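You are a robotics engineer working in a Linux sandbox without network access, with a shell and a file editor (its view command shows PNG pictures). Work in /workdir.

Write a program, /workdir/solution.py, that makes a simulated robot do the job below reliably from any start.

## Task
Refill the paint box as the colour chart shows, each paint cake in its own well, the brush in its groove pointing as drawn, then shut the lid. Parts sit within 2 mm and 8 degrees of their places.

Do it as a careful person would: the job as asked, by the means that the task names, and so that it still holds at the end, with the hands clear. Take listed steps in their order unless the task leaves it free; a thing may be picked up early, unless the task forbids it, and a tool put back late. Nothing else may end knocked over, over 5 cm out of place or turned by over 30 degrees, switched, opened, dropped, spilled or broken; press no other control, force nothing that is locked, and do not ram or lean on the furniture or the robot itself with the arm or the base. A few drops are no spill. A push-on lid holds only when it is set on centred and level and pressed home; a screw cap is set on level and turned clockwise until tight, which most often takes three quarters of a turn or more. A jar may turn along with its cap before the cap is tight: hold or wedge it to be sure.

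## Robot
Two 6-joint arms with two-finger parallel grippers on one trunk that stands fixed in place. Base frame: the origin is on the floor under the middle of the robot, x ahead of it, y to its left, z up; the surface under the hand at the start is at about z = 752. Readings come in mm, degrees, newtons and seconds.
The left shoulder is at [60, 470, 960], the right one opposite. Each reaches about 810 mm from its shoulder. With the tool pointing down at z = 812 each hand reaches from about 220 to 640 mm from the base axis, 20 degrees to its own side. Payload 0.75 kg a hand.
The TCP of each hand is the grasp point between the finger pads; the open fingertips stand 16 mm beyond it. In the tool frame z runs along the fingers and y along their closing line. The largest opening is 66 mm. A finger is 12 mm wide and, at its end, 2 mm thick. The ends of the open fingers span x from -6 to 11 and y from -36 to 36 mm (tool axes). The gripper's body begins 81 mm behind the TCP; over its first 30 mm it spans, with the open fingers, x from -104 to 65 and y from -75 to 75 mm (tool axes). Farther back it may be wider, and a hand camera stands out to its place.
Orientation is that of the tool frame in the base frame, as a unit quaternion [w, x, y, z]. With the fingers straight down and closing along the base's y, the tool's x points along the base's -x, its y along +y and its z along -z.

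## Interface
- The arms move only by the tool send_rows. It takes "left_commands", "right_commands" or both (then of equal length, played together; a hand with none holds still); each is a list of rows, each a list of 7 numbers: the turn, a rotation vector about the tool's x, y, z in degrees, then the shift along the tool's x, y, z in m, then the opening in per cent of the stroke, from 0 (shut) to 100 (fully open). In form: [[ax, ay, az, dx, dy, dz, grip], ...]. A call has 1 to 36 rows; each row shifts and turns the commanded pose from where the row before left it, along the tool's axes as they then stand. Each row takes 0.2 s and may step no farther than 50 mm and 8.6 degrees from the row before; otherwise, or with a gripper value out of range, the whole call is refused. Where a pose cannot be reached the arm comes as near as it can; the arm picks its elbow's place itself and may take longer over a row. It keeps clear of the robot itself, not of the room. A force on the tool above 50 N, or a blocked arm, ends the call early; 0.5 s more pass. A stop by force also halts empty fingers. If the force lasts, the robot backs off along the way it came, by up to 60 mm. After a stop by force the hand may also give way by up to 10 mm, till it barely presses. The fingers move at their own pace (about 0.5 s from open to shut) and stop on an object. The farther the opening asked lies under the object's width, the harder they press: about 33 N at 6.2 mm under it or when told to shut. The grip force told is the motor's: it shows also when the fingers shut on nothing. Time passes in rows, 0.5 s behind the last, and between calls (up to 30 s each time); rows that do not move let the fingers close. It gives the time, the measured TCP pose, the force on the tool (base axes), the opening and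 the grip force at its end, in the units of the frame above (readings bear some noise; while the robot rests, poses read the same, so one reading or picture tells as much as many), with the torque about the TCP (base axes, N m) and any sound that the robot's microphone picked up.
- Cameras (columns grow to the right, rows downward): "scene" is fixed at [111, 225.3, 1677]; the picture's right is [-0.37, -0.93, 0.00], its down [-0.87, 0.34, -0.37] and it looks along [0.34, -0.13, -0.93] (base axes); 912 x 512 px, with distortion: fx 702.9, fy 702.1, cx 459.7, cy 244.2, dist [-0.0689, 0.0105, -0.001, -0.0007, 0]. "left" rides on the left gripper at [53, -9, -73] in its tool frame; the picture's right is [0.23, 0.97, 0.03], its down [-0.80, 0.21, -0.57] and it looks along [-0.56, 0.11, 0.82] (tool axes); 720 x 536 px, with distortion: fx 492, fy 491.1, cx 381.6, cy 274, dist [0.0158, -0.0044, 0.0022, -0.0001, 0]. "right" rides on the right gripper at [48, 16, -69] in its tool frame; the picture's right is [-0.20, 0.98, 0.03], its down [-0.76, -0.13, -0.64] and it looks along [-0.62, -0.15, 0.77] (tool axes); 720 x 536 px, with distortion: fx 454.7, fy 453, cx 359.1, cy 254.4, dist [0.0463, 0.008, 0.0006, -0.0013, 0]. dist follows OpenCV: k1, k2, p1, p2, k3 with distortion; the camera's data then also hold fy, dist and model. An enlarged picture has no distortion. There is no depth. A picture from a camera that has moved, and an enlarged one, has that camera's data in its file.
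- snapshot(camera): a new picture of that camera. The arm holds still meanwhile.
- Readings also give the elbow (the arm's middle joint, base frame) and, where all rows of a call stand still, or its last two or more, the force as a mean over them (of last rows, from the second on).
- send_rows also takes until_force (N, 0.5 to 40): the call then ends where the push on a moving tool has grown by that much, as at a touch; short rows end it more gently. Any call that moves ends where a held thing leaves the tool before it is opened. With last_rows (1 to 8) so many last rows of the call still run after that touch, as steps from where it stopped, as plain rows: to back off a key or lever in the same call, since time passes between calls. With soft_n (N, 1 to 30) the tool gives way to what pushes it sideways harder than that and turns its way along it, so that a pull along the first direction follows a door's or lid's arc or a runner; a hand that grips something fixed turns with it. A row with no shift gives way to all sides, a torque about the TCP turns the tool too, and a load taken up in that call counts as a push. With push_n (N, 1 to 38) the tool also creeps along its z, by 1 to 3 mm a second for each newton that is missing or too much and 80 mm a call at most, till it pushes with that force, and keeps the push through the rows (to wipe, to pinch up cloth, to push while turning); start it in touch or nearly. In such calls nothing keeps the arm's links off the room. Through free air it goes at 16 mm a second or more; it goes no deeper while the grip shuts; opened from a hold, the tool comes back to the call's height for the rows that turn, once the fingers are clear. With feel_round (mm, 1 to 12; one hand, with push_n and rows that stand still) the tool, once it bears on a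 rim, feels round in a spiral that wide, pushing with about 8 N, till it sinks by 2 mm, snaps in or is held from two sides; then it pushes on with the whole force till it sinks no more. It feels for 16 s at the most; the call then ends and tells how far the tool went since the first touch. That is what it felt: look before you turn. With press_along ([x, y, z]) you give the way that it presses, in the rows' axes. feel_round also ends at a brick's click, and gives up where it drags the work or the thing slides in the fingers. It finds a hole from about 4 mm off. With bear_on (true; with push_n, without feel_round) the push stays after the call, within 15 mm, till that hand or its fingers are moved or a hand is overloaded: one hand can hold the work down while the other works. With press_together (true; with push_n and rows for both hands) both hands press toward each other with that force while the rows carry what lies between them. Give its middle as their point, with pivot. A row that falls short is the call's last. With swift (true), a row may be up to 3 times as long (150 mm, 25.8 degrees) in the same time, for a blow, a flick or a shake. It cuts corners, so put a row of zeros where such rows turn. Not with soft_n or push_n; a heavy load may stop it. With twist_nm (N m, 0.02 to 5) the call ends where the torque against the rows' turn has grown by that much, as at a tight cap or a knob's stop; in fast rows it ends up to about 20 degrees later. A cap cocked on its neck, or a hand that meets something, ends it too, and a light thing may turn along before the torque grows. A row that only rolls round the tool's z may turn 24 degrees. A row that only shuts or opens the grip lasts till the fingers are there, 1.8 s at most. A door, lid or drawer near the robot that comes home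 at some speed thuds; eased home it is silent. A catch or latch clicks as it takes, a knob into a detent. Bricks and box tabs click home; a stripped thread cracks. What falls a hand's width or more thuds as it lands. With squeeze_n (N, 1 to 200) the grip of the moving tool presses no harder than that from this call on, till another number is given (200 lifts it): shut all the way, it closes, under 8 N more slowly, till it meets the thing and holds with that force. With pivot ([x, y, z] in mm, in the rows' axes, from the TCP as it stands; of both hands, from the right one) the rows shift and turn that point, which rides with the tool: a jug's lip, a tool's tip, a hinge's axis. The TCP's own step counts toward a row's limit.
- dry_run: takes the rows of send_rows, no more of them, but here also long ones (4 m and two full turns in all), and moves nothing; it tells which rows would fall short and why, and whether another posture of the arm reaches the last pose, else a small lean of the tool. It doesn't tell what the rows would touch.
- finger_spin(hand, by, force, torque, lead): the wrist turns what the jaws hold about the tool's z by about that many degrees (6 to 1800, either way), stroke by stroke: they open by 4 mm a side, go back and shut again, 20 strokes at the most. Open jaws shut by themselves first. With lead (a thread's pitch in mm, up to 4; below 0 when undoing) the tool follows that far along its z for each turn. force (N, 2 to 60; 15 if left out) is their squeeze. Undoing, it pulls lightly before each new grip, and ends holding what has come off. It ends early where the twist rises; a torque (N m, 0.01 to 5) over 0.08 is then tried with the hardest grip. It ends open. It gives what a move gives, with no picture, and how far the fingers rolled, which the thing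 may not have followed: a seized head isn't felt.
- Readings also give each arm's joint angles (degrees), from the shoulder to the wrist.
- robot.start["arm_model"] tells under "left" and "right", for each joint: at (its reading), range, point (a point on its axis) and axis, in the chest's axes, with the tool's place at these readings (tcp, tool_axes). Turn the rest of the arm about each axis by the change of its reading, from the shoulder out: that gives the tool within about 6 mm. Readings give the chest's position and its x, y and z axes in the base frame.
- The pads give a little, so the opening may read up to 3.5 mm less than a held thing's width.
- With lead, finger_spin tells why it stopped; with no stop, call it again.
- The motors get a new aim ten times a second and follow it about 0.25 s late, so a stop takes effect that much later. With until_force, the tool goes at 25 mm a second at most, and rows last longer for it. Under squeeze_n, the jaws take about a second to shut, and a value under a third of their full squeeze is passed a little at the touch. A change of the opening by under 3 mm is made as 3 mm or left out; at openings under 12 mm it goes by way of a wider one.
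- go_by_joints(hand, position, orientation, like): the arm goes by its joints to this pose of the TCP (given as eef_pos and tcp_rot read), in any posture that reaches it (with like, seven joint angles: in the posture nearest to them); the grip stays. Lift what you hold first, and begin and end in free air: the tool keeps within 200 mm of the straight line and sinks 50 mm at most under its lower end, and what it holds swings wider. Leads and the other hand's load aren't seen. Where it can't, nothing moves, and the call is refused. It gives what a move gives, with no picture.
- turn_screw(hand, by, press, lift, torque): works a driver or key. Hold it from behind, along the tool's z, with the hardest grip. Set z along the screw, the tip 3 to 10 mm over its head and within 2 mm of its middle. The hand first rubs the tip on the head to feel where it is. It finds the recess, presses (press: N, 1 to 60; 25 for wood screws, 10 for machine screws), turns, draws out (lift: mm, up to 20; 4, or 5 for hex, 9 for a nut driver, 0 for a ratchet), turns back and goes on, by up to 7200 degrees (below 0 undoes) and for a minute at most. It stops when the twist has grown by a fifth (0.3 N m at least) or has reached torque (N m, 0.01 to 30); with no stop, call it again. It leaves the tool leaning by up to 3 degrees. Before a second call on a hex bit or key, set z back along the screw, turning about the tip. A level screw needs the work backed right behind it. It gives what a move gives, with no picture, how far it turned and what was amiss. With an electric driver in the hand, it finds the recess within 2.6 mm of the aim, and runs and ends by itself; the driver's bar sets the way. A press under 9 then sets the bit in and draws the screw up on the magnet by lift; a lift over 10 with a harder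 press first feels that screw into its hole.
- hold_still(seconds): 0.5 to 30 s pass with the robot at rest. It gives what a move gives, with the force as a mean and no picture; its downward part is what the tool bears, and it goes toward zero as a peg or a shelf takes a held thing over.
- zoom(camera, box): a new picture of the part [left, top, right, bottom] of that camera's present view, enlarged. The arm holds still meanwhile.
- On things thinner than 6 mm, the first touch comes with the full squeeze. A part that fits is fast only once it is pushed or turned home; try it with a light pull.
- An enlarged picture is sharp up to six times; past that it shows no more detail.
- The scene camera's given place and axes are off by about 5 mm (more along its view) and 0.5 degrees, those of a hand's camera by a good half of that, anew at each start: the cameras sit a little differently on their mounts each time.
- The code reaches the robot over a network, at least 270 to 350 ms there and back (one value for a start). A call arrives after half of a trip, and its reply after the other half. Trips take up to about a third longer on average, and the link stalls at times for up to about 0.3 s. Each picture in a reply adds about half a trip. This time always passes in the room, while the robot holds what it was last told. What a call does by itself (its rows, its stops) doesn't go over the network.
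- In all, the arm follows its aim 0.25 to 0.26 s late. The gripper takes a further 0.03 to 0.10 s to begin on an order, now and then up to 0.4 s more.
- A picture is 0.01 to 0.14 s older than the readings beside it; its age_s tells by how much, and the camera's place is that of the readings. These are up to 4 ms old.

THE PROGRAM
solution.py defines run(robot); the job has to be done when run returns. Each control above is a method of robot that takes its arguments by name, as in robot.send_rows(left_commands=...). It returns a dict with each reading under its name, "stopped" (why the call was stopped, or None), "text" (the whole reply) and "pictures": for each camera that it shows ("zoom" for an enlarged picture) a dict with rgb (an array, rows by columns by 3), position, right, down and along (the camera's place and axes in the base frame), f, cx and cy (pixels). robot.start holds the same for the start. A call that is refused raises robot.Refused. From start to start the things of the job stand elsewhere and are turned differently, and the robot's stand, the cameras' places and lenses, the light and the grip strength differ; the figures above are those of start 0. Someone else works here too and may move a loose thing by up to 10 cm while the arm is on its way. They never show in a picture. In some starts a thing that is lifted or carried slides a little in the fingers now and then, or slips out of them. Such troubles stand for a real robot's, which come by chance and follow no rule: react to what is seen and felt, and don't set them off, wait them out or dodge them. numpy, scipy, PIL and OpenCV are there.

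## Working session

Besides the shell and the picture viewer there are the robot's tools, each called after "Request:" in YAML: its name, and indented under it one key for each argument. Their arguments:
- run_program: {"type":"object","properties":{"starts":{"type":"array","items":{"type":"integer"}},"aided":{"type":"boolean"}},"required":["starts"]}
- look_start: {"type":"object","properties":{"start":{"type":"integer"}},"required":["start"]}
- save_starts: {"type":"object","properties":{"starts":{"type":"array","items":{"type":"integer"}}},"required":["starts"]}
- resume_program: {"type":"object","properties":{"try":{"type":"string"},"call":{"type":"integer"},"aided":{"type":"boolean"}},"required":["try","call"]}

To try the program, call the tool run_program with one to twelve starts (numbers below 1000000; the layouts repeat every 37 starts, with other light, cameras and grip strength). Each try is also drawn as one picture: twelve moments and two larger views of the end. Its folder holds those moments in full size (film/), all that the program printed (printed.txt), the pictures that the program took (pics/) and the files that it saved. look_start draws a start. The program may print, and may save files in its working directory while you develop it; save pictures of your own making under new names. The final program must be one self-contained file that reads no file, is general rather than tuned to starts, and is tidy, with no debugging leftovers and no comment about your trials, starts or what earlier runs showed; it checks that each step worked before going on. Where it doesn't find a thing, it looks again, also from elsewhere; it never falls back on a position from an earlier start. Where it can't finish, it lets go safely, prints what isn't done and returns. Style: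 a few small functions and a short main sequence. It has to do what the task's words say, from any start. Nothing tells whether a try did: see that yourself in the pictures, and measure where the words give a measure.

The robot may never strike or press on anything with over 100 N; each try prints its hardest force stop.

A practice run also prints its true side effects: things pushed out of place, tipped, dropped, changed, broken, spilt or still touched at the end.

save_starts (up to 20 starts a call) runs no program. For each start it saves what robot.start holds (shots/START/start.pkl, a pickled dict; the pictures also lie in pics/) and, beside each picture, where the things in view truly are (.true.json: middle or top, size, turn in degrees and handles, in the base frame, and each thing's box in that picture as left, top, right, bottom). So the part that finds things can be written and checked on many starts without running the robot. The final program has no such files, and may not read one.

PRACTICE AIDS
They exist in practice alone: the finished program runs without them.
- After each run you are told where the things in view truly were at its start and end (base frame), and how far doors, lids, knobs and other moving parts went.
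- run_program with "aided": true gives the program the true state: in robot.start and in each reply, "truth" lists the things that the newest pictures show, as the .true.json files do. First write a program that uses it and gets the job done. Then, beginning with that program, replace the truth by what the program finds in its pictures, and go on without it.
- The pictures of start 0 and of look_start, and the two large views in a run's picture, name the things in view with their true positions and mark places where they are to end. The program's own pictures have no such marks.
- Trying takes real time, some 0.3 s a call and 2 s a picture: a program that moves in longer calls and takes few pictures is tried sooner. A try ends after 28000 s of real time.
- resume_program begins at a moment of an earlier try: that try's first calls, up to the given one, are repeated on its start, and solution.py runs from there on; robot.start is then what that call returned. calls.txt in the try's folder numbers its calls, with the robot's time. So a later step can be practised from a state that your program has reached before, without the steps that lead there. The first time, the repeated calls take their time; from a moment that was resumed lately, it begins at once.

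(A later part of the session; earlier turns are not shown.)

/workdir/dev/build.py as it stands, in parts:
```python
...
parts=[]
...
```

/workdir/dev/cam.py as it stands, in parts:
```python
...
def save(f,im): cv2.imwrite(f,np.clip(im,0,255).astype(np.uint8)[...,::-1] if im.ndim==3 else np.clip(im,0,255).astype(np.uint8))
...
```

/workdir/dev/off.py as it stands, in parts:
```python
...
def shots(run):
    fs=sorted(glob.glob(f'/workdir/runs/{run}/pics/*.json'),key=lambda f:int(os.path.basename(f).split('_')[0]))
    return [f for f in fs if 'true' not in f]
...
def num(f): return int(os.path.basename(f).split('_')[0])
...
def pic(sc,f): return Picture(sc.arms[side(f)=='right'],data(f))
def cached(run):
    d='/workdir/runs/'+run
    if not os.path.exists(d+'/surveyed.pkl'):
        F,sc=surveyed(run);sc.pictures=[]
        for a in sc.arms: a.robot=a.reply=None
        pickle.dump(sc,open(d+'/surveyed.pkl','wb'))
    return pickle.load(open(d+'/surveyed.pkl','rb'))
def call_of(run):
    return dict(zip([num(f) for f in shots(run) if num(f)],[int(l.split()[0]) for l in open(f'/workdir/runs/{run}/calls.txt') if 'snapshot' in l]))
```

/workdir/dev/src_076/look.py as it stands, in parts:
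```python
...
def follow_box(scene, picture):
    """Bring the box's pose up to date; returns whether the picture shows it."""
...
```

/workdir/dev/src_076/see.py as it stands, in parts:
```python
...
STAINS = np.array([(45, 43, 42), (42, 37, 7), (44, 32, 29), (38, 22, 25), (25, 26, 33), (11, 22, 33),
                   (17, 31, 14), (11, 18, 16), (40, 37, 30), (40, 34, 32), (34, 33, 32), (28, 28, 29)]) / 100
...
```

Request:
run_program:
  starts: [518,519,520,521,522,523]

```text
start 518: the program ran to its end; ended at 1510 s after 786 calls; force stops 0; side effects: none; picture: runs/079_start518/film.png
truly, at the start (base frame, mm): watercolour paint box middle [426.0, 161.0, 760.0], turned 90.0 degrees; light green paint cake middle [401.0, -178.0, 755.0], turned 24.0 degrees; white paint cake middle [497.0, -190.0, 755.0], turned 103.0 degrees; dark green paint cake middle [459.0, 47.0, 755.0], turned 137.0 degrees; yellow paint cake middle [505.0, -104.0, 755.0], turned -171.0 degrees; ochre paint cake middle [440.0, -68.0, 755.0], turned -35.0 degrees; scarlet paint cake middle [468.0, -31.0, 755.0], turned -170.0 degrees; light brown paint cake middle [560.0, -160.0, 755.0], turned -20.0 degrees; crimson paint cake middle [469.0, -147.0, 755.0], turned -115.0 degrees; dark brown paint cake middle [397.0, 37.0, 755.0], turned 93.0 degrees; bright blue paint cake middle [425.0, -25.0, 755.0], turned 43.0 degrees; black paint cake middle [394.0, -83.0, 755.0], turned 33.0 degrees; dark blue paint cake middle [560.0, -97.0, 755.0], turned 78.0 degrees; pocket paintbrush middle [435.0, 306.0, 754.0], turned 12.0 degrees; paint box lid middle [499.0, 161.0, 805.0], turned to 122.0 degrees (shut 0.0, open 122.0); colour chart middle [643.0, 163.0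, 887.0], turned -88.0 degrees
truly, at the end (base frame, mm): watercolour paint box middle [427.0, 160.0, 760.0], turned 90.0 degrees; paint box lid middle [425.0, 160.0, 773.0], turned to -0.0 degrees (shut 0.0, open 122.0)
truly, parts that move: paint box lid turns from 0 (shut) to 122 (open) degrees: 122 at the start, -0 to 122 on the way, -0 at the end

start 519: the program ran to its end; ended at 1743 s after 896 calls; force stops 0; side effects: none; picture: runs/079_start519/film.png
truly, at the start (base frame, mm): watercolour paint box middle [349.0, 253.0, 752.0], turned 26.0 degrees; light green paint cake middle [350.0, 42.0, 746.0], turned 107.0 degrees; white paint cake middle [395.0, -15.0, 746.0], turned 70.0 degrees; dark green paint cake middle [449.0, -70.0, 746.0], turned -45.0 degrees; yellow paint cake middle [389.0, 80.0, 746.0], turned -27.0 degrees; ochre paint cake middle [451.0, 62.0, 746.0], turned 38.0 degrees; scarlet paint cake middle [514.0, 13.0, 746.0], turned -50.0 degrees; light brown paint cake middle [465.0, -7.0, 746.0], turned -17.0 degrees; crimson paint cake middle [403.0, -111.0, 746.0], turned 178.0 degrees; dark brown paint cake middle [539.0, -39.0, 746.0], turned 32.0 degrees; bright blue paint cake middle [500.0, -117.0, 746.0], turned 105.0 degrees; black paint cake middle [506.0, 51.0, 746.0], turned 143.0 degrees; dark blue paint cake middle [344.0, 100.0, 746.0], turned -128.0 degrees; pocket paintbrush middle [287.0, 490.0, 745.0], turned 147.0 degrees; paint box lid middle [382.0, 183.0, 801.0], turned to 122.0 degrees (shut 0.0, open 122.0); colour chart middle [573.0, 259.0, 878.0], turned -75.0 degrees
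truly, at the end (base frame, mm): watercolour paint box middle [347.0, 252.0, 752.0], turned 25.0 degrees; paint box lid middle [346.0, 254.0, 766.0], turned to -0.0 degrees (shut 0.0, open 122.0); felt pen middle [563.0, 509.0, 750.0], turned -78.0 degrees; colour chart middle [573.0, 259.0, 878.0], turned -75.0 degrees; bauble card middle [504.0, 667.0, 743.0], turned -63.0 degrees; pencil middle [580.0, 565.0, 747.0], turned 2.0 degrees; plain gift card middle [428.0, 754.0, 743.0], turned -123.0 degrees; felt pen cap middle [610.0, 520.0, 750.0], turned -78.0 degrees
truly, parts that move: paint box lid turns from 0 (shut) to 122 (open) degrees: 122 at the start, -0 to 122 on the way, -0 at the end
Trying again: paint cake 4 is not where it was

start 520: the program ran to its end; ended at 1408 s after 699 calls; force stops 0; side effects: none; picture: runs/079_start520/film.png
truly, at the start (base frame, mm): watercolour paint box middle [400.0, 228.0, 761.0], turned 5.0 degrees; light green paint cake middle [477.0, -86.0, 756.0], turned -150.0 degrees; white paint cake middle [453.0, -39.0, 756.0], turned 178.0 degrees; dark green paint cake middle [404.0, -117.0, 756.0], turned 27.0 degrees; yellow paint cake middle [497.0, -6.0, 756.0], turned 7.0 degrees; ochre paint cake middle [502.0, 108.0, 756.0], turned 47.0 degrees; scarlet paint cake middle [384.0, 4.0, 756.0], turned 91.0 degrees; light brown paint cake middle [451.0, 17.0, 756.0], turned -172.0 degrees; crimson paint cake middle [520.0, -87.0, 756.0], turned -180.0 degrees; dark brown paint cake middle [366.0, 105.0, 756.0], turned 167.0 degrees; bright blue paint cake middle [566.0, -18.0, 756.0], turned 1.0 degrees; black paint cake middle [443.0, 76.0, 756.0], turned -155.0 degrees;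 dark blue paint cake middle [381.0, -33.0, 756.0], turned -91.0 degrees; pocket paintbrush middle [403.0, 525.0, 754.0], turned 51.0 degrees; paint box lid middle [407.0, 151.0, 810.0], turned to 122.0 degrees (shut 0.0, open 122.0); colour chart middle [604.0, 263.0, 887.0], turned -82.0 degrees
truly, at the end (base frame, mm): paint box lid middle [400.0, 226.0, 775.0], turned to -0.0 degrees (shut 0.0, open 122.0); colour chart middle [604.0, 263.0, 887.0], turned -82.0 degrees
truly, parts that move: paint box lid turns from 0 (shut) to 122 (open) degrees: 122 at the start, -0 to 122 on the way, -0 at the end

start 521: the program ran to its end; ended at 1471 s after 754 calls; force stops 0; side effects: none; picture: runs/079_start521/film.png
truly, at the start (base frame, mm): watercolour paint box middle [366.0, 128.0, 753.0], turned 79.0 degrees; light green paint cake middle [321.0, -223.0, 748.0], turned -162.0 degrees; white paint cake middle [447.0, -246.0, 748.0], turned 102.0 degrees; dark green paint cake middle [269.0, -159.0, 748.0], turned 60.0 degrees; yellow paint cake middle [459.0, -179.0, 748.0], turned 153.0 degrees; ochre paint cake middle [392.0, -93.0, 748.0], turned -75.0 degrees; scarlet paint cake middle [346.0, -20.0, 748.0], turned -161.0 degrees; light brown paint cake middle [318.0, -158.0, 748.0], turned 134.0 degrees; crimson paint cake middle [403.0, -127.0, 748.0], turned -106.0 degrees; dark brown paint cake middle [309.0, -111.0, 748.0], turned -163.0 degrees; bright blue paint cake middle [362.0, -244.0, 748.0], turned -114.0 degrees; black paint cake middle [368.0, -141.0, 748.0], turned 40.0 degrees; dark blue paint cake middle [347.0, -67.0, 748.0], turned 13.0 degrees; pocket paintbrush middle [431.0, 294.0, 746.0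], turned -20.0 degrees; paint box lid middle [438.0, 114.0, 799.0], turned to 122.0 degrees (shut 0.0, open 122.0); colour chart middle [553.0, 61.0, 879.0], turned -95.0 degrees
truly, at the end (base frame, mm): watercolour paint box middle [368.0, 124.0, 753.0], turned 79.0 degrees; rinsing bowl middle [509.0, -526.0, 773.0], turned -66.0 degrees; sponge middle [523.0, -366.0, 762.0]; bauble card middle [560.0, 467.0, 745.0], turned -53.0 degrees; paint box lid middle [366.0, 124.0, 766.0], turned to -0.0 degrees (shut 0.0, open 122.0); fine paintbrush middle [702.0, -408.0, 834.0], turned 114.0 degrees; plain gift card middle [625.0, 587.0, 745.0], turned -100.0 degrees; round paintbrush middle [712.0, -436.0, 841.0], turned -118.0 degrees
truly, parts that move: paint box lid turns from 0 (shut) to 122 (open) degrees: 122 at the start, -0 to 122 on the way, -0 at the end
Trying again: paint cake 9 is not where it was

start 522: the program ran to its end; ended at 1465 s after 740 calls; force stops 0; side effects: none; picture: runs/079_start522/film.png
truly, at the start (base frame, mm): watercolour paint box middle [385.0, 327.0, 751.0], turned -6.0 degrees; light green paint cake middle [472.0, 104.0, 746.0], turned -159.0 degrees; white paint cake middle [500.0, 150.0, 746.0], turned 160.0 degrees; dark green paint cake middle [409.0, 21.0, 746.0], turned -54.0 degrees; yellow paint cake middle [542.0, 31.0, 746.0], turned -174.0 degrees; ochre paint cake middle [352.0, 158.0, 746.0], turned -158.0 degrees; scarlet paint cake middle [428.0, 94.0, 746.0], turned -161.0 degrees; light brown paint cake middle [425.0, -18.0, 746.0], turned 14.0 degrees; crimson paint cake middle [565.0, -49.0, 746.0], turned -180.0 degrees; dark brown paint cake middle [485.0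, 33.0, 746.0], turned 61.0 degrees; bright blue paint cake middle [387.0, 119.0, 746.0], turned -22.0 degrees; black paint cake middle [455.0, 160.0, 746.0], turned -2.0 degrees; dark blue paint cake middle [489.0, -13.0, 746.0], turned 83.0 degrees; pocket paintbrush middle [275.0, 528.0, 745.0], turned 129.0 degrees; colour chart middle [594.0, 333.0, 878.0], turned -75.0 degrees; paint box lid middle [376.0, 254.0, 797.0], turned to 122.0 degrees (shut 0.0, open 122.0)
truly, at the end (base frame, mm): watercolour paint box middle [388.0, 326.0, 751.0], turned -6.0 degrees; paint box lid middle [388.0, 328.0, 764.0], turned to -0.0 degrees (shut 0.0, open 122.0); colour chart middle [594.0, 333.0, 878.0], turned -75.0 degrees; felt pen middle [584.0, 583.0, 749.0], turned -77.0 degrees; pencil middle [579.0, 638.0, 747.0], turned 15.0 degrees; bauble card middle [492.0, 726.0, 743.0], turned -85.0 degrees; felt pen cap middle [629.0, 593.0, 750.0], turned -77.0 degrees
truly, parts that move: paint box lid turns from 0 (shut) to 122 (open) degrees: 122 at the start, -0 to 122 on the way, -0 at the end
Trying again: the left arm was stopped: stopped in row 1 (left hand): the held thing left the tool; the commanded pose is now the measured one

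start 523: the program ran to its end; ended at 1646 s after 810 calls; force stops 0; side effects: none; picture: runs/079_start523/film.png
truly, at the start (base frame, mm): watercolour paint box middle [533.0, 167.0, 760.0], turned 91.0 degrees; light green paint cake middle [518.0, -117.0, 755.0], turned 135.0 degrees; white paint cake middle [398.0, -106.0, 755.0], turned -171.0 degrees; dark green paint cake middle [483.0, -51.0, 755.0], turned 26.0 degrees; yellow paint cake middle [389.0, -185.0, 755.0], turned -41.0 degrees; ochre paint cake middle [509.0, -239.0, 755.0], turned -18.0 degrees; scarlet paint cake middle [432.0, -94.0, 755.0], turned 156.0 degrees; light brown paint cake middle [551.0, -55.0, 755.0], turned -153.0 degrees; crimson paint cake middle [541.0, -163.0, 755.0], turned 126.0 degrees; dark brown paint cake middle [470.0, -202.0, 755.0], turned 12.0 degrees; bright blue paint cake middle [420.0, -26.0, 755.0], turned -56.0 degrees; black paint cake middle [428.0, 39.0, 755.0], turned 64.0 degrees; dark blue paint cake middle [461.0, -156.0, 755.0], turned -19.0 degrees; pocket paintbrush middle [527.0, 341.0, 754.0], turned 24.0 degrees; sponge middle [625.0, -381.0, 768.0]; paint box lid middle [610.0, 169.0, 808.0], turned to 122.0 degrees (shut 0.0, open 122.0)
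truly, at the end (base frame, mm): watercolour paint box middle [558.0, 156.0, 760.0], turned 91.0 degrees; rinsing bowl middle [558.0, -553.0, 782.0], turned -152.0 degrees; sponge middle [625.0, -381.0, 768.0]
truly, parts that move: paint box lid turns from 0 (shut) to 122 (open) degrees: 122 at the start, -0 to 122 on the way, -0 at the end
Trying again: paint cake 10 is not where it was
```

Request:
save_starts:
  starts: [512,513,514,515,516,517,518,519,520,521,522,523]

```text
shots/512: start.pkl, pics/000_scene.true.json, pics/000_right.true.json, pics/000_left.true.json
shots/513: start.pkl, pics/000_scene.true.json, pics/000_right.true.json, pics/000_left.true.json
shots/514: start.pkl, pics/000_scene.true.json, pics/000_right.true.json, pics/000_left.true.json
shots/515: start.pkl, pics/000_scene.true.json, pics/000_right.true.json, pics/000_left.true.json
shots/516: start.pkl, pics/000_scene.true.json, pics/000_right.true.json, pics/000_left.true.json
shots/517: start.pkl, pics/000_scene.true.json, pics/000_right.true.json, pics/000_left.true.json
shots/518: start.pkl, pics/000_scene.true.json, pics/000_right.true.json, pics/000_left.true.json
shots/519: start.pkl, pics/000_scene.true.json, pics/000_right.true.json, pics/000_left.true.json
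shots/520: start.pkl, pics/000_scene.true.json, pics/000_right.true.json, pics/000_left.true.json
shots/521: start.pkl, pics/000_scene.true.json, pics/000_right.true.json, pics/000_left.true.json
shots/522: start.pkl, pics/000_scene.true.json, pics/000_right.true.json, pics/000_left.true.json
shots/523: start.pkl, pics/000_scene.true.json, pics/000_right.true.json, pics/000_left.true.json
```

```bash
cd /workdir; cmp solution.py dev/solution_076.py && echo same; for d in runs/078* runs/079*; do echo -n "$d $(ls $d/pics 2>/dev/null | wc -l) $(ls $d | tr '\n' ' '); "; cmp -s solution.py $d/solution.py && echo identical; done; timeout 560 python dev/verify.py 078 079
```

```text
same
runs/078_start512 390 calls.txt film film.png pics printed.txt solution.py ; identical
runs/078_start513 356 calls.txt film film.png pics printed.txt solution.py ; identical
runs/078_start514 362 calls.txt film film.png pics printed.txt solution.py ; identical
runs/078_start515 336 calls.txt film film.png pics printed.txt solution.py ; identical
runs/078_start516 492 calls.txt film film.png pics printed.txt solution.py ; identical
runs/078_start517 388 calls.txt film film.png pics printed.txt solution.py ; identical
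runs/079_start518 374 calls.txt film film.png pics printed.txt solution.py ; identical
runs/079_start519 422 calls.txt film film.png pics printed.txt solution.py ; identical
runs/079_start520 316 calls.txt film film.png pics printed.txt solution.py ; identical
runs/079_start521 378 calls.txt film film.png pics printed.txt solution.py ; identical
runs/079_start522 348 calls.txt film film.png pics printed.txt solution.py ; identical
runs/079_start523 392 calls.txt film film.png pics printed.txt solution.py ; identical
078_start512 870 box match 0.95 brush dx 0.9 dy -0.2 yaw -0.6 cakes max dx 1.7 dy 1.7 yaw 1.7
078_start513 758 box match 0.89 brush dx 1.0 dy -0.6 yaw -0.6 cakes max dx 2.3 dy 2.0 yaw 2.2
078_start514 773 box match 0.94 brush dx 2.0 dy 0.2 yaw -0.1 cakes max dx 2.0 dy 1.7 yaw 1.4
078_start515 692 box match 0.98 brush dx 0.4 dy 0.8 yaw -0.2 cakes max dx 1.9 dy 2.1 yaw 0.3
078_start516 951 box match 0.83 brush dx -0.2 dy -0.8 yaw -0.3 cakes max dx 1.0 dy 2.3 yaw 5.3
078_start517 818 box match 0.94 brush dx 0.0 dy -0.2 yaw 1.0 cakes max dx 1.9 dy 2.0 yaw 4.3
079_start518 825 box match 0.92 brush dx -0.1 dy -0.7 yaw 0.1 cakes max dx 1.2 dy 1.0 yaw 2.3
079_start519 940 box match 0.90 brush dx -0.6 dy 0.2 yaw 0.5 cakes max dx 2.4 dy 2.2 yaw 0.5
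079_start520 737 box match 0.90 brush dx 0.7 dy -0.0 yaw -0.1 cakes max dx 2.2 dy 1.6 yaw 1.0
079_start521 794 box match 0.91 brush dx 0.8 dy -1.0 yaw -0.2 cakes max dx 1.7 dy 2.2 yaw 0.5
079_start522 783 box match 0.85 brush dx -0.2 dy -0.9 yaw -0.7 cakes max dx 2.1 dy 2.5 yaw 1.6
079_start523 851 box match 0.89 brush dx 0.8 dy 1.2 yaw 0.3 cakes max dx 1.5 dy 2.1 yaw 3.3
```

View /workdir/v.png

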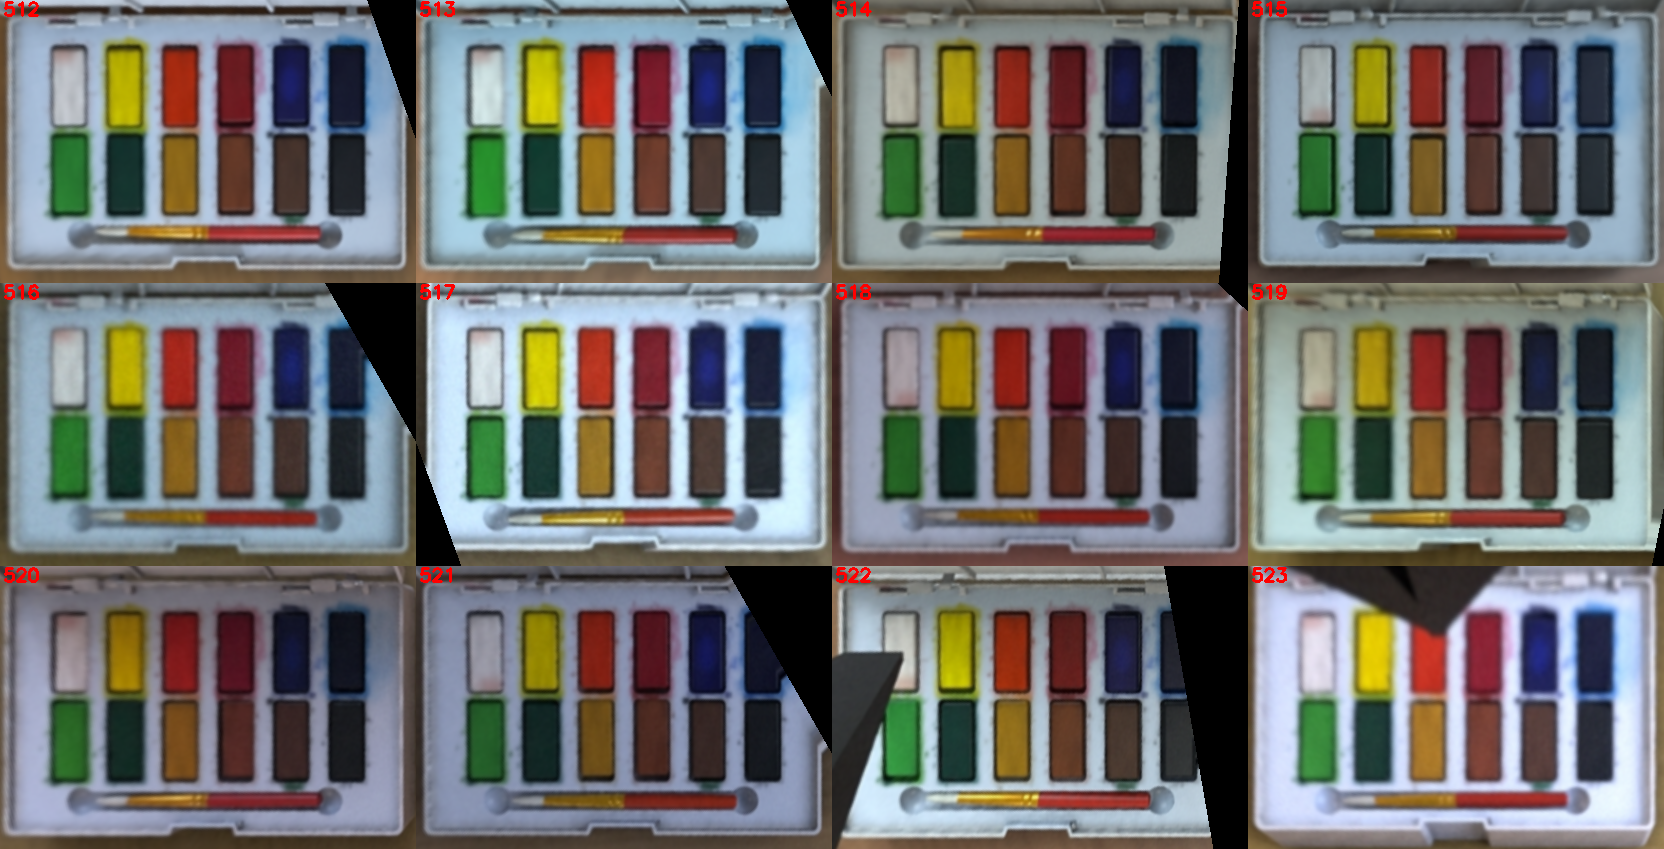

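```bash
cd /workdir; cmp solution.py dev/solution_076.py && echo same; ls runs/078_start514/pics | wc -l; tail -42 runs/078_start514/calls.txt | tr '\n' ';'; echo; cat dev/vbrush.py dev/vrel.py
```

```text
same
362
693 1388.9 s snapshot;694 1390.2 s go_by_joints;695 1391.2 s send_rows;696 1392.6 s send_rows;697 1394.4 s send_rows;698 1394.7 s snapshot;699 1400.3 s send_rows;700 1400.6 s snapshot;701 1403.6 s send_rows;702 1403.9 s snapshot;703 1406.3 s send_rows;704 1406.6 s snapshot;705 1408.8 s send_rows;706 1409.1 s snapshot;707 1410.4 s go_by_joints;708 1411.4 s send_rows;709 1412.6 s send_rows;710 1414.2 s send_rows;711 1414.5 s snapshot;712 1416.5 s send_rows;713 1419.2 s send_rows;714 1419.5 s snapshot;715 1423.2 s send_rows;716 1423.5 s snapshot;717 1426.5 s send_rows;718 1434.5 s send_rows;719 1437.7 s send_rows;720 1439.9 s send_rows;721 1442.4 s send_rows;722 1442.7 s snapshot;723 1448.2 s send_rows;724 1450.7 s send_rows;725 1452.7 s send_rows;726 1455.5 s send_rows;727 1458.7 s send_rows;728 1462.3 s send_rows;729 1466.3 s send_rows;730 1467.4 s go_by_joints;731 1469.5 s send_rows;732 1472.1 s send_rows;733 1472.4 s snapshot;734 1477.0 s send_rows;
from off import *
for m in(look,see,base): m.note=lambda *a:None
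ims=[]
for d in sorted(sum([glob.glob(f'/workdir/runs/{r}*') for r in sys.argv[1:]],[])):
    run=os.path.basename(d)
    if not os.path.exists(d+'/surveyed.pkl'): continue
    sc=pickle.load(open(d+'/surveyed.pkl','rb'))
    sc.well_colours=np.array([.9*p.colour for p in sc.parts[:12]]);B=sc.parts[-1];row=[];out=[]
    for f in shots(run)[::-1][:7]:
        p=pic(sc,f)
        if not row:
            u,b,m,mi=search_box(sc,p,levelled(sc.box),(420,380),range(-40,41,8))
            if not(m>.3 and u<.2): continue
            sc.box=b
        if not follow_box(sc,p): sc.box=p.fit(sc.box, WELL_EDGES * sc.scale, (4, 2, 1, 0.6), (1, 1, 5, 20, 20, 20))[0]
        p.hidden[:]=0;p.image.cache_clear()
        q,mm,_=fit_part(B,p,sc.box@shift(z=-GROOVE_DEPTH)@B.seat,6,.3);e=error_of(inv(sc.box@shift(*B.seat[:3,3]))@q@inv(turn(rotation_of(B.seat))))
        out.append('%d: %.1f %.1f %.1f m%.2f'%(num(f),*e[[0,1,5]],mm))
        im=bgr(p.flat(sc.box@shift(0,-37*sc.scale,-1),np.array([120.1,24.1])*sc.scale,.2*sc.scale)[::-1]);cv2.putText(im,run[9:]+' %d'%num(f),(3,15),0,.5,(0,0,255),1);row.append(im)
        if len(row)==3: break
    print(run,' | '.join(out))
    if row: ims.append(np.hstack(row+[0*row[0]]*(3-len(row))))
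cv2.imwrite('/workdir/v.png',np.vstack(ims))
from off import *
for m in(look,see,base): m.note=lambda *a:None
ims=[]
for arg in sys.argv[1:]:
    run,after=arg.split(':');after=int(after)
    sc=pickle.load(open(f'/workdir/runs/{run}/surveyed.pkl','rb'));sc.well_colours=np.array([.9*p.colour for p in sc.parts[:12]]);B=sc.parts[-1]
    fs=[f for f in shots(run) if num(f)<=after][-3:][::-1];row=[];out=[]
    for f,w,z in zip(fs,(66,9,4),(-4.3,-4.3,0.)):
        sc.arms[side(f)=='right'].width=w;p=pic(sc,f)
        if w==66: sc.box=search_box(sc,p,levelled(sc.box),(420,380),range(-40,41,8))[1]
        b0=sc.box;ok=follow_box(sc,p)
        q,mm,_=fit_part(B,p,sc.box@shift(z=z)@B.seat,4,.05);e=error_of(inv(sc.box@shift(*B.seat[:3,3]))@q@inv(turn(rotation_of(B.seat))))
        out.append('x %.1f y %.1f m%.2f'%(e[0],e[1],mm))
        p.hidden[:]=0;p.image.cache_clear()
        im=bgr(p.flat(sc.box@shift(0,-37.5*sc.scale,z+2.65),np.array([110.1,12.1])*sc.scale,.1*sc.scale)[::-1]);cv2.putText(im,run[9:]+' %d'%num(f),(3,15),0,.5,(0,0,255),1)
        for x in (40.85,.7,-28.2): u=int(550+10*(x+B.seat[0,3]));cv2.line(im,(u,0),(u,25),(0,255,0));cv2.line(im,(u,95),(u,120),(0,255,0))
        row.append(im[:120,:1100])
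    print(run,' | '.join(out),'box moved',-error_of(inv(b0)@sc.box)[[0,1,5]],'tool z',(inv(sc.box)@p.tool)[:2,2],'cam x %.0f'%(inv(sc.box)@p.pose)[0,3]);ims.append(np.vstack(row[1:]))
n=(len(ims)+1)//2;ims+=[0*ims[0]]*(2*n-len(ims))
cv2.imwrite('/workdir/v.png',cv2.resize(np.hstack([np.vstack(ims[:n]),np.vstack(ims[n:])]),None,fx=.8,fy=.8,interpolation=cv2.INTER_AREA))
```

```bash
cd /workdir/dev; timeout 200 python vbrush.py 078_start514 078_start513 078_start517; timeout 350 python - <<'E'
from off import *
for m in(look,see,base): m.note=lambda *a:None
run='078_start512';sc=cached(run);c=call_of(run);b0=sc.box.copy();last=b0[:2,3].copy();lastc=0
full=np.array([.9*p.colour for p in sc.parts[:12]]);sc.well_colours=(STAINS+full)/2
for f in [f for f in shots(run) if num(f)][19:]:
    p=pic(sc,f)
    if follow_box(sc,p):
        d=sc.box[:2,3]-last
        if norm(d)>7: print('calls',lastc,'->',c[num(f)],'step',d,'total',sc.box[:2,3]-b0[:2,3],flush=True)
        last=sc.box[:2,3].copy();lastc=c[num(f)]
print('end',lastc,last-b0[:2,3])
E
```

```text
078_start513 760: 0.5 -1.0 -0.2 m0.62 | 758: 0.9 -0.7 -0.6 m0.64 | 755: 0.0 -1.0 -0.0 m0.89
078_start514 775: 1.9 -1.1 -1.4 m0.37 | 773: 2.2 0.3 -0.1 m0.92 | 769: 2.0 0.5 0.2 m0.58
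078_start517 820: 0.4 -0.9 0.6 m0.49 | 818: 0.0 -0.2 1.1 m0.93 | 814: -2.3 -0.3 1.4 m0.53
end 812 [ 0.42 -8.30]
```

View /workdir/v.png

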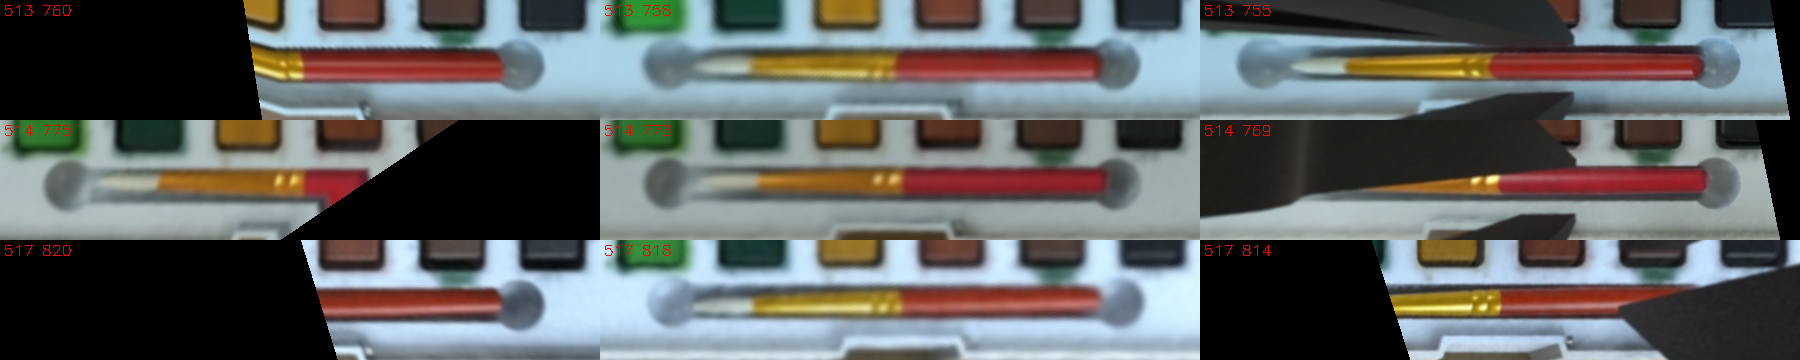

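```bash
cd /workdir/dev; timeout 200 python vrel.py 078_start514:773 078_start513:758; cat drv_drag.py drv_groove.py; for d in ../runs/0[3-6]*; do if cmp -s $d/solution.py drv_drag.py || cmp -s $d/solution.py drv_groove.py; then echo $d; head -30 $d/printed.txt; fi; done; python - <<'E'
from off import *
sc=cached('078_start512');print('512 box at the survey',sc.box[:3,3])
E
```

```text
078_start514 x 2.2 y 0.3 m0.92 | x 1.2 y 0.6 m0.48 | x 0.8 y 0.8 m0.18 box moved [ 0.06 -0.18 -0.17] tool z [-0.01  0.00] cam x 69
078_start513 x 0.1 y -0.7 m0.53 | x 0.2 y -1.0 m0.87 | x -0.1 y 0.2 m0.32 box moved [0.24 0.59 0.25] tool z [-0.19 -0.00] cam x 83
import sys;sys.path[:0]=['/workdir/src','/workdir/dev']
from run import *
import plan
def run(robot):
    R=begin(robot);sc=Scene(R);survey(sc);find_parts(sc,sc.parts[-1:],sc.pictures);find_parts(sc,sc.parts[:-1],sc.pictures);save(sc,'found')
    orig=plan.least_cost
    for i in (6,2,10,0,12):
        p=sc.parts[i];first=[True]
        def lc(w):
            if first[0]: first[0]=False;return np.inf
            return orig(w)
        plan.least_cost=lc;pl=plan_nudge(sc,p);plan.least_cost=orig
        if not pl: print(i,'no plan');continue
        before=p.pose.copy();nudge(sc,p,*pl)
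        search(sc,sc.parts[:-1] if i<12 else sc.parts[-1:])
        t=truth(R).get(NAMES[i],{})
        print(i,pl[0].side,'wanted',(inv(before)[:3,:3]@pl[2]).round(),'got',None if p.pose is None else error_of(inv(before)@p.pose)[[0,1,5]].round(),'tilt',t.get('tilt'))
    withdraw(sc)
import sys;sys.path[:0]=['/workdir/src','/workdir/dev']
from run import *
def run(robot):
    R=begin(robot);sc=Scene(R);survey(sc);b=sc.parts[-1];find_parts(sc,[b],sc.pictures);find_parts(sc,sc.parts[:-1],sc.pictures);save(sc,'found')
    off={0:-6,8:-3.5,11:3.5,20:6}[start_no()];b.seat[0,3]=off*sc.scale
    fill(sc,[b]);b.seat[0,3]=0;arm=sc.busy
    def st(t):
        arm.opening=66;earlier=[];out=[]
        for k in range(2):
            pose=viewpoint(sc,arm,apply(sc.box,(0,-20,0)),170,earlier,slant=25);travel(sc,arm,pose);earlier.append(pose);p=arm.look();follow_box(sc,p)
            q,m,_=fit_part(b,p,sc.box@shift(z=-b.size[2]/2-1.5)@b.seat,9,.7);out.append(dbg.fmt((inv(sc.box)@q)[:3,3]/sc.scale))
        cv2.imwrite(f'g_{R.n:04d}.png',np.uint8(np.nan_to_num(p.flat(sc.box@shift(0,-37*sc.scale,-.5),np.array((130,24))*sc.scale,.15*sc.scale)))[...,::-1])
        print(t,*out,seated(R,sc,12)[:40])
    st(off)
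    for way in (-np.sign(off),np.sign(off)):
        slide=sc.box[:3,0]*way*16;_,arm,pose=plan_press(sc,apply(sc.box,(12,-37.5*sc.scale,1.5)),slide);arm.opening=0
        travel(sc,arm,shift(z=20)@pose);arm.lower(shift(z=4)@pose,play=np.array([1,1,2]));arm.press();arm.press(slide=slide);arm.lift(30);st(way)
../runs/031_start0
-6 [-6.19 -38.66 -2.53] [-6.05 -38.01 -2.30] [-6.00 -0.06 13.00] yaw 0 tilt 0 box [42
1 [4.84 -36.84 -1.41] [4.93 -37.01 -1.45] [4.00 0.94 13.00] yaw 0 tilt 0 box [424.
-1 [-7.89 -36.79 -1.86] [-7.79 -37.39 -2.32] [-8.00 0.94 13.00] yaw 0 tilt 0 box [424
../runs/031_start11
3.5 [4.70 -39.08 -2.10] [4.82 -37.76 -1.08] [5.73 -0.51 15.00] yaw 1 tilt 0 box [370
-1.0 [3.34 -37.78 -1.56] [3.36 -38.22 -1.56] [3.81 0.05 15.00] yaw 0 tilt 0 box [367.
1.0 [4.20 -37.71 -1.38] [4.39 -38.08 -1.33] [5.05 0.73 15.00] yaw 1 tilt 0 box [370.
../runs/031_start20
6 [7.18 -38.17 -1.56] [7.18 -37.68 -1.40] [7.49 0.47 13.00] yaw 0 tilt 0 box [420.
-1 [7.13 -37.52 -1.64] [7.25 -37.27 -1.87] [6.50 0.58 14.00] yaw 0 tilt 0 box [419.
1 [7.42 -37.75 -2.23] [7.66 -37.62 -2.29] [7.39 -0.52 13.00] yaw 0 tilt 0 box [419
../runs/031_start8
-3.5 [-4.82 -38.59 -2.46] [-4.15 -39.01 -1.82] [-3.46 0.45 14.00] yaw 1 tilt 0 box [447
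1.0 [6.12 -37.46 -1.69] [6.09 -36.63 -1.58] [6.16 1.60 14.00] yaw -1 tilt 0 box [446
-1.0 [-1.03 -37.48 -1.92] [-1.14 -37.04 -1.69] [-1.24 0.63 14.00] yaw 1 tilt 0 box [448
../runs/051_start382
6 no plan
2 right wanted [24.00  0.00 -0.00] got [19.00 -1.00 -9.00] tilt 0
10 right wanted [24.00  0.00  0.00] got [21.00  5.00 -1.00] tilt 0
0 right wanted [24.00 -0.00 -0.00] got [21.00  0.00  2.00] tilt 0
12 left wanted [  0.00 -24.00  -0.00] got [ -4.00 -19.00 -31.00] tilt 0
../runs/051_start401
6 right wanted [17.00 17.00 -0.00] got [11.00  3.00 -1.00] tilt 0
2 left wanted [24.00 -0.00  0.00] got [24.00 -0.00 -1.00] tilt 0
10 left wanted [ 0.00 24.00  0.00] got [-14.00 -68.00  -1.00] tilt 0
0 right wanted [-17.00  17.00  -0.00] got [-17.00  11.00  -6.00] tilt 0
12 no plan
512 box at the survey [452.95 277.28 772.03]
```

View /workdir/v.png

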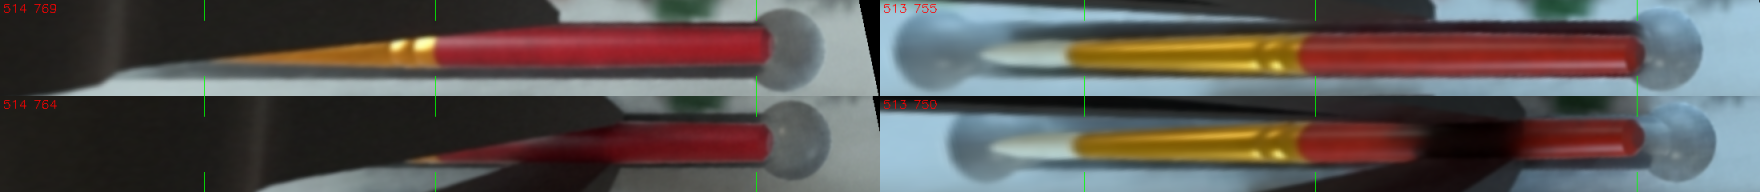

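```bash
cd /workdir && cmp solution.py dev/solution_076.py && wc -l solution.py && ls runs | tail -15 && ls runs/078_start512 runs/078_start512/film && cat runs/078_start512/printed.txt && wc -l runs/078_start512/calls.txt
```

```text
1785 solution.py
076_start509
076_start510
076_start511
078_start512
078_start513
078_start514
078_start515
078_start516
078_start517
079_start518
079_start519
079_start520
079_start521
079_start522
079_start523
runs/078_start512:
calls.txt
film
film.png
pics
printed.txt
solution.py
surveyed.pkl

runs/078_start512/film:
00_0s.png
01_44s.png
02_121s.png
03_176s.png
04_277s.png
05_386s.png
06_595s.png
07_822s.png
08_1013s.png
09_1185s.png
10_1463s.png
11_1667s.png
826 runs/078_start512/calls.txt
```

View /workdir/runs/078_start512/film.png

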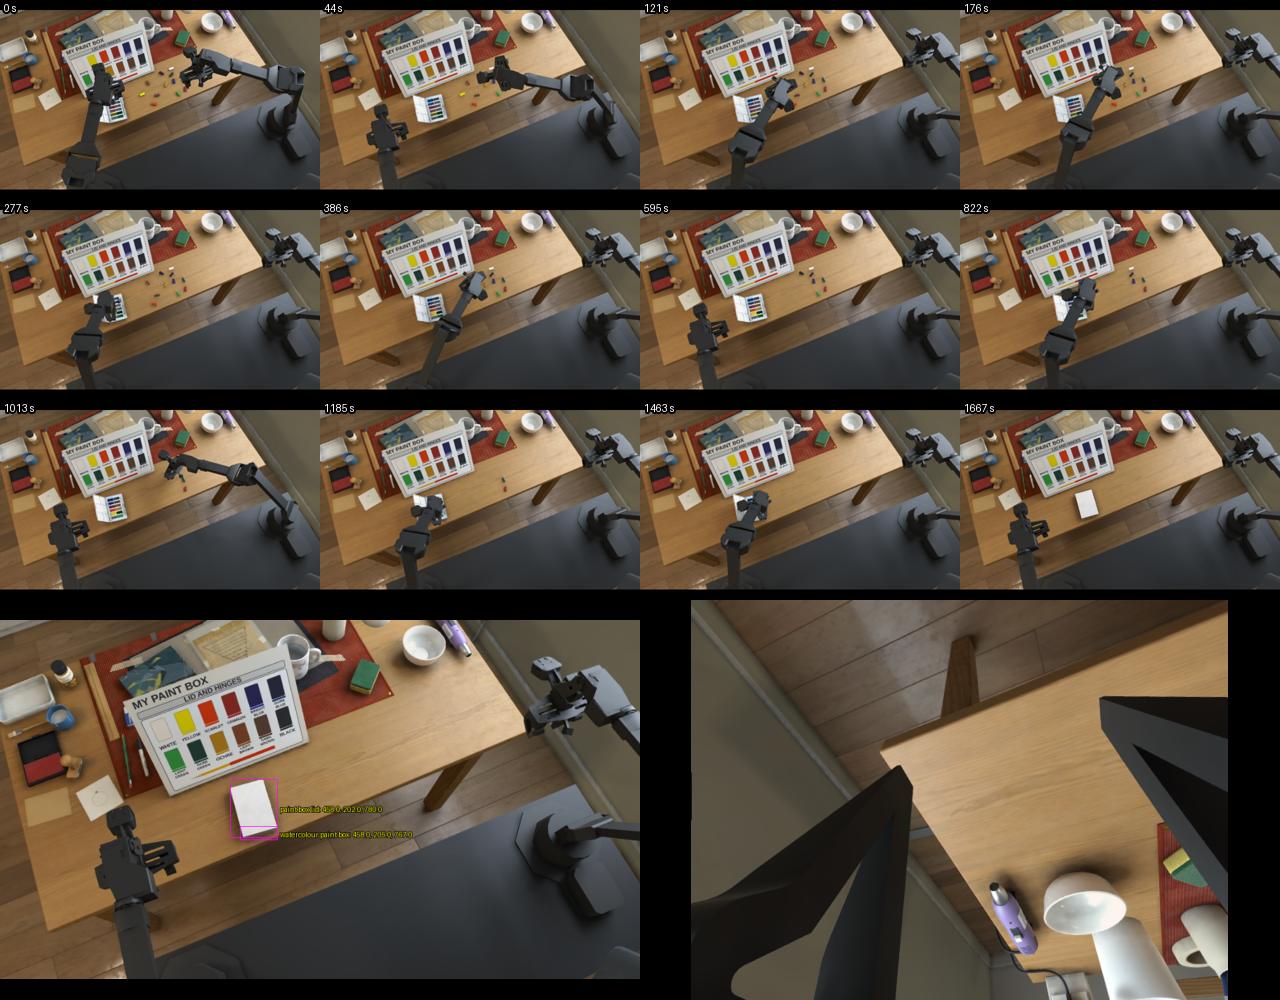

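```bash
cd /workdir && tail -110 runs/078_start512/calls.txt | cut -c1-220; ls runs/078_start512/pics | tail -60
```

```text
717 1422.0 s snapshot
718 1423.3 s go_by_joints
719 1425.7 s send_rows
720 1428.1 s send_rows
721 1429.2 s send_rows
722 1430.8 s send_rows
723 1432.7 s send_rows
724 1433.0 s snapshot
725 1440.2 s send_rows
726 1440.5 s snapshot
727 1443.5 s send_rows
728 1443.8 s snapshot
729 1446.3 s send_rows
730 1448.8 s send_rows
731 1451.2 s send_rows
732 1453.7 s send_rows
733 1456.2 s send_rows
734 1458.6 s send_rows
735 1458.9 s snapshot
736 1461.1 s send_rows
737 1461.4 s snapshot
738 1462.7 s go_by_joints
739 1463.8 s send_rows
740 1465.3 s send_rows
741 1466.9 s send_rows
742 1467.9 s send_rows
743 1469.4 s send_rows
744 1471.8 s send_rows
745 1473.8 s send_rows
746 1475.9 s send_rows
747 1477.0 s go_by_joints
748 1478.9 s send_rows
749 1486.7 s send_rows
750 1487.1 s snapshot
751 1495.1 s send_rows
752 1497.5 s send_rows
753 1499.6 s send_rows
754 1503.0 s send_rows
755 1504.2 s go_by_joints
756 1506.0 s send_rows
757 1508.7 s send_rows
758 1509.1 s snapshot
759 1520.4 s send_rows
760 1520.7 s snapshot
761 1524.4 s send_rows
762 1524.7 s snapshot
763 1527.1 s send_rows
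764 1529.1 s send_rows
765 1529.4 s snapshot
766 1530.7 s go_by_joints
767 1531.7 s send_rows
768 1534.2 s send_rows
769 1536.1 s send_rows
770 1536.4 s snapshot
771 1544.7 s send_rows
772 1549.6 s send_rows
773 1552.0 s send_rows
774 1554.0 s send_rows
775 1555.0 s go_by_joints
776 1556.2 s send_rows
777 1557.7 s send_rows
778 1559.5 s send_rows
779 1567.8 s send_rows
780 1568.1 s snapshot
781 1571.5 s send_rows
782 1571.8 s snapshot
783 1574.2 s send_rows
784 1576.3 s send_rows
785 1576.6 s snapshot
786 1577.8 s go_by_joints
787 1578.9 s send_rows
788 1580.7 s send_rows
789 1582.6 s send_rows
790 1582.9 s snapshot
791 1591.3 s send_rows
792 1592.3 s send_rows
793 1592.6 s snapshot
794 1595.7 s send_rows
795 1596.0 s snapshot
796 1598.5 s send_rows
797 1601.0 s send_rows
798 1603.4 s send_rows
799 1605.9 s send_rows
800 1606.2 s snapshot
801 1608.5 s send_rows
802 1608.8 s snapshot
803 1610.1 s go_by_joints
804 1611.3 s send_rows
805 1613.0 s send_rows
806 1614.6 s send_rows
807 1615.0 s snapshot
808 1617.2 s send_rows
809 1619.8 s send_rows
810 1620.2 s snapshot
811 1628.9 s send_rows
812 1629.3 s snapshot
813 1632.3 s send_rows
814 1640.3 s send_rows
815 1643.5 s send_rows
816 1645.8 s send_rows
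817 1648.4 s send_rows
818 1648.8 s snapshot
819 1652.1 s send_rows
820 1654.6 s send_rows
821 1656.6 s send_rows
822 1657.7 s go_by_joints
823 1659.7 s send_rows
824 1662.6 s send_rows
825 1663.0 s snapshot
826 1666.9 s send_rows
747_right.json
747_right.png
750_right.json
750_right.png
757_right.json
757_right.png
770_left.json
770_left.png
772_left.json
772_left.png
775_left.json
775_left.png
782_left.json
782_left.png
784_left.json
784_left.png
786_left.json
786_left.png
793_left.json
793_left.png
795_left.json
795_left.png
809_left.json
809_left.png
817_left.json
817_left.png
819_left.json
819_left.png
821_left.json
821_left.png
824_left.json
824_left.png
829_left.json
829_left.png
840_left.json
840_left.png
842_left.json
842_left.png
845_left.json
845_left.png
850_left.json
850_left.png
853_left.json
853_left.png
855_left.json
855_left.png
860_left.json
860_left.png
862_left.json
862_left.png
867_left.json
867_left.png
870_left.json
870_left.png
873_left.json
873_left.png
879_left.json
879_left.png
886_left.json
886_left.png
```

```bash
cd /workdir && python -c "
from PIL import Image, ImageDraw
import glob
fs=sorted(glob.glob('runs/078_start512/film/*.png'))
im=Image.open(fs[0]); print(im.size)
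W,H=im.size
out=Image.new('RGB',(4*400,3*330))
for i,f in enumerate(fs):
    im=Image.open(f).convert('RGB')
    s=W/320
    c=im.crop((int(75*s),int(65*s),int(155*s),int(131*s))).resize((400,330),Image.LANCZOS)
    d=ImageDraw.Draw(c); d.text((4,4),f.split('/')[-1],fill=(255,255,0))
    d.line((200,0,200,330),fill=(0,255,255)); d.line((0,165,400,165),fill=(0,255,255))
    out.paste(c,((i%4)*400,(i//4)*330))
out.save('v512.png')
"
```

```text
(640, 400)
```

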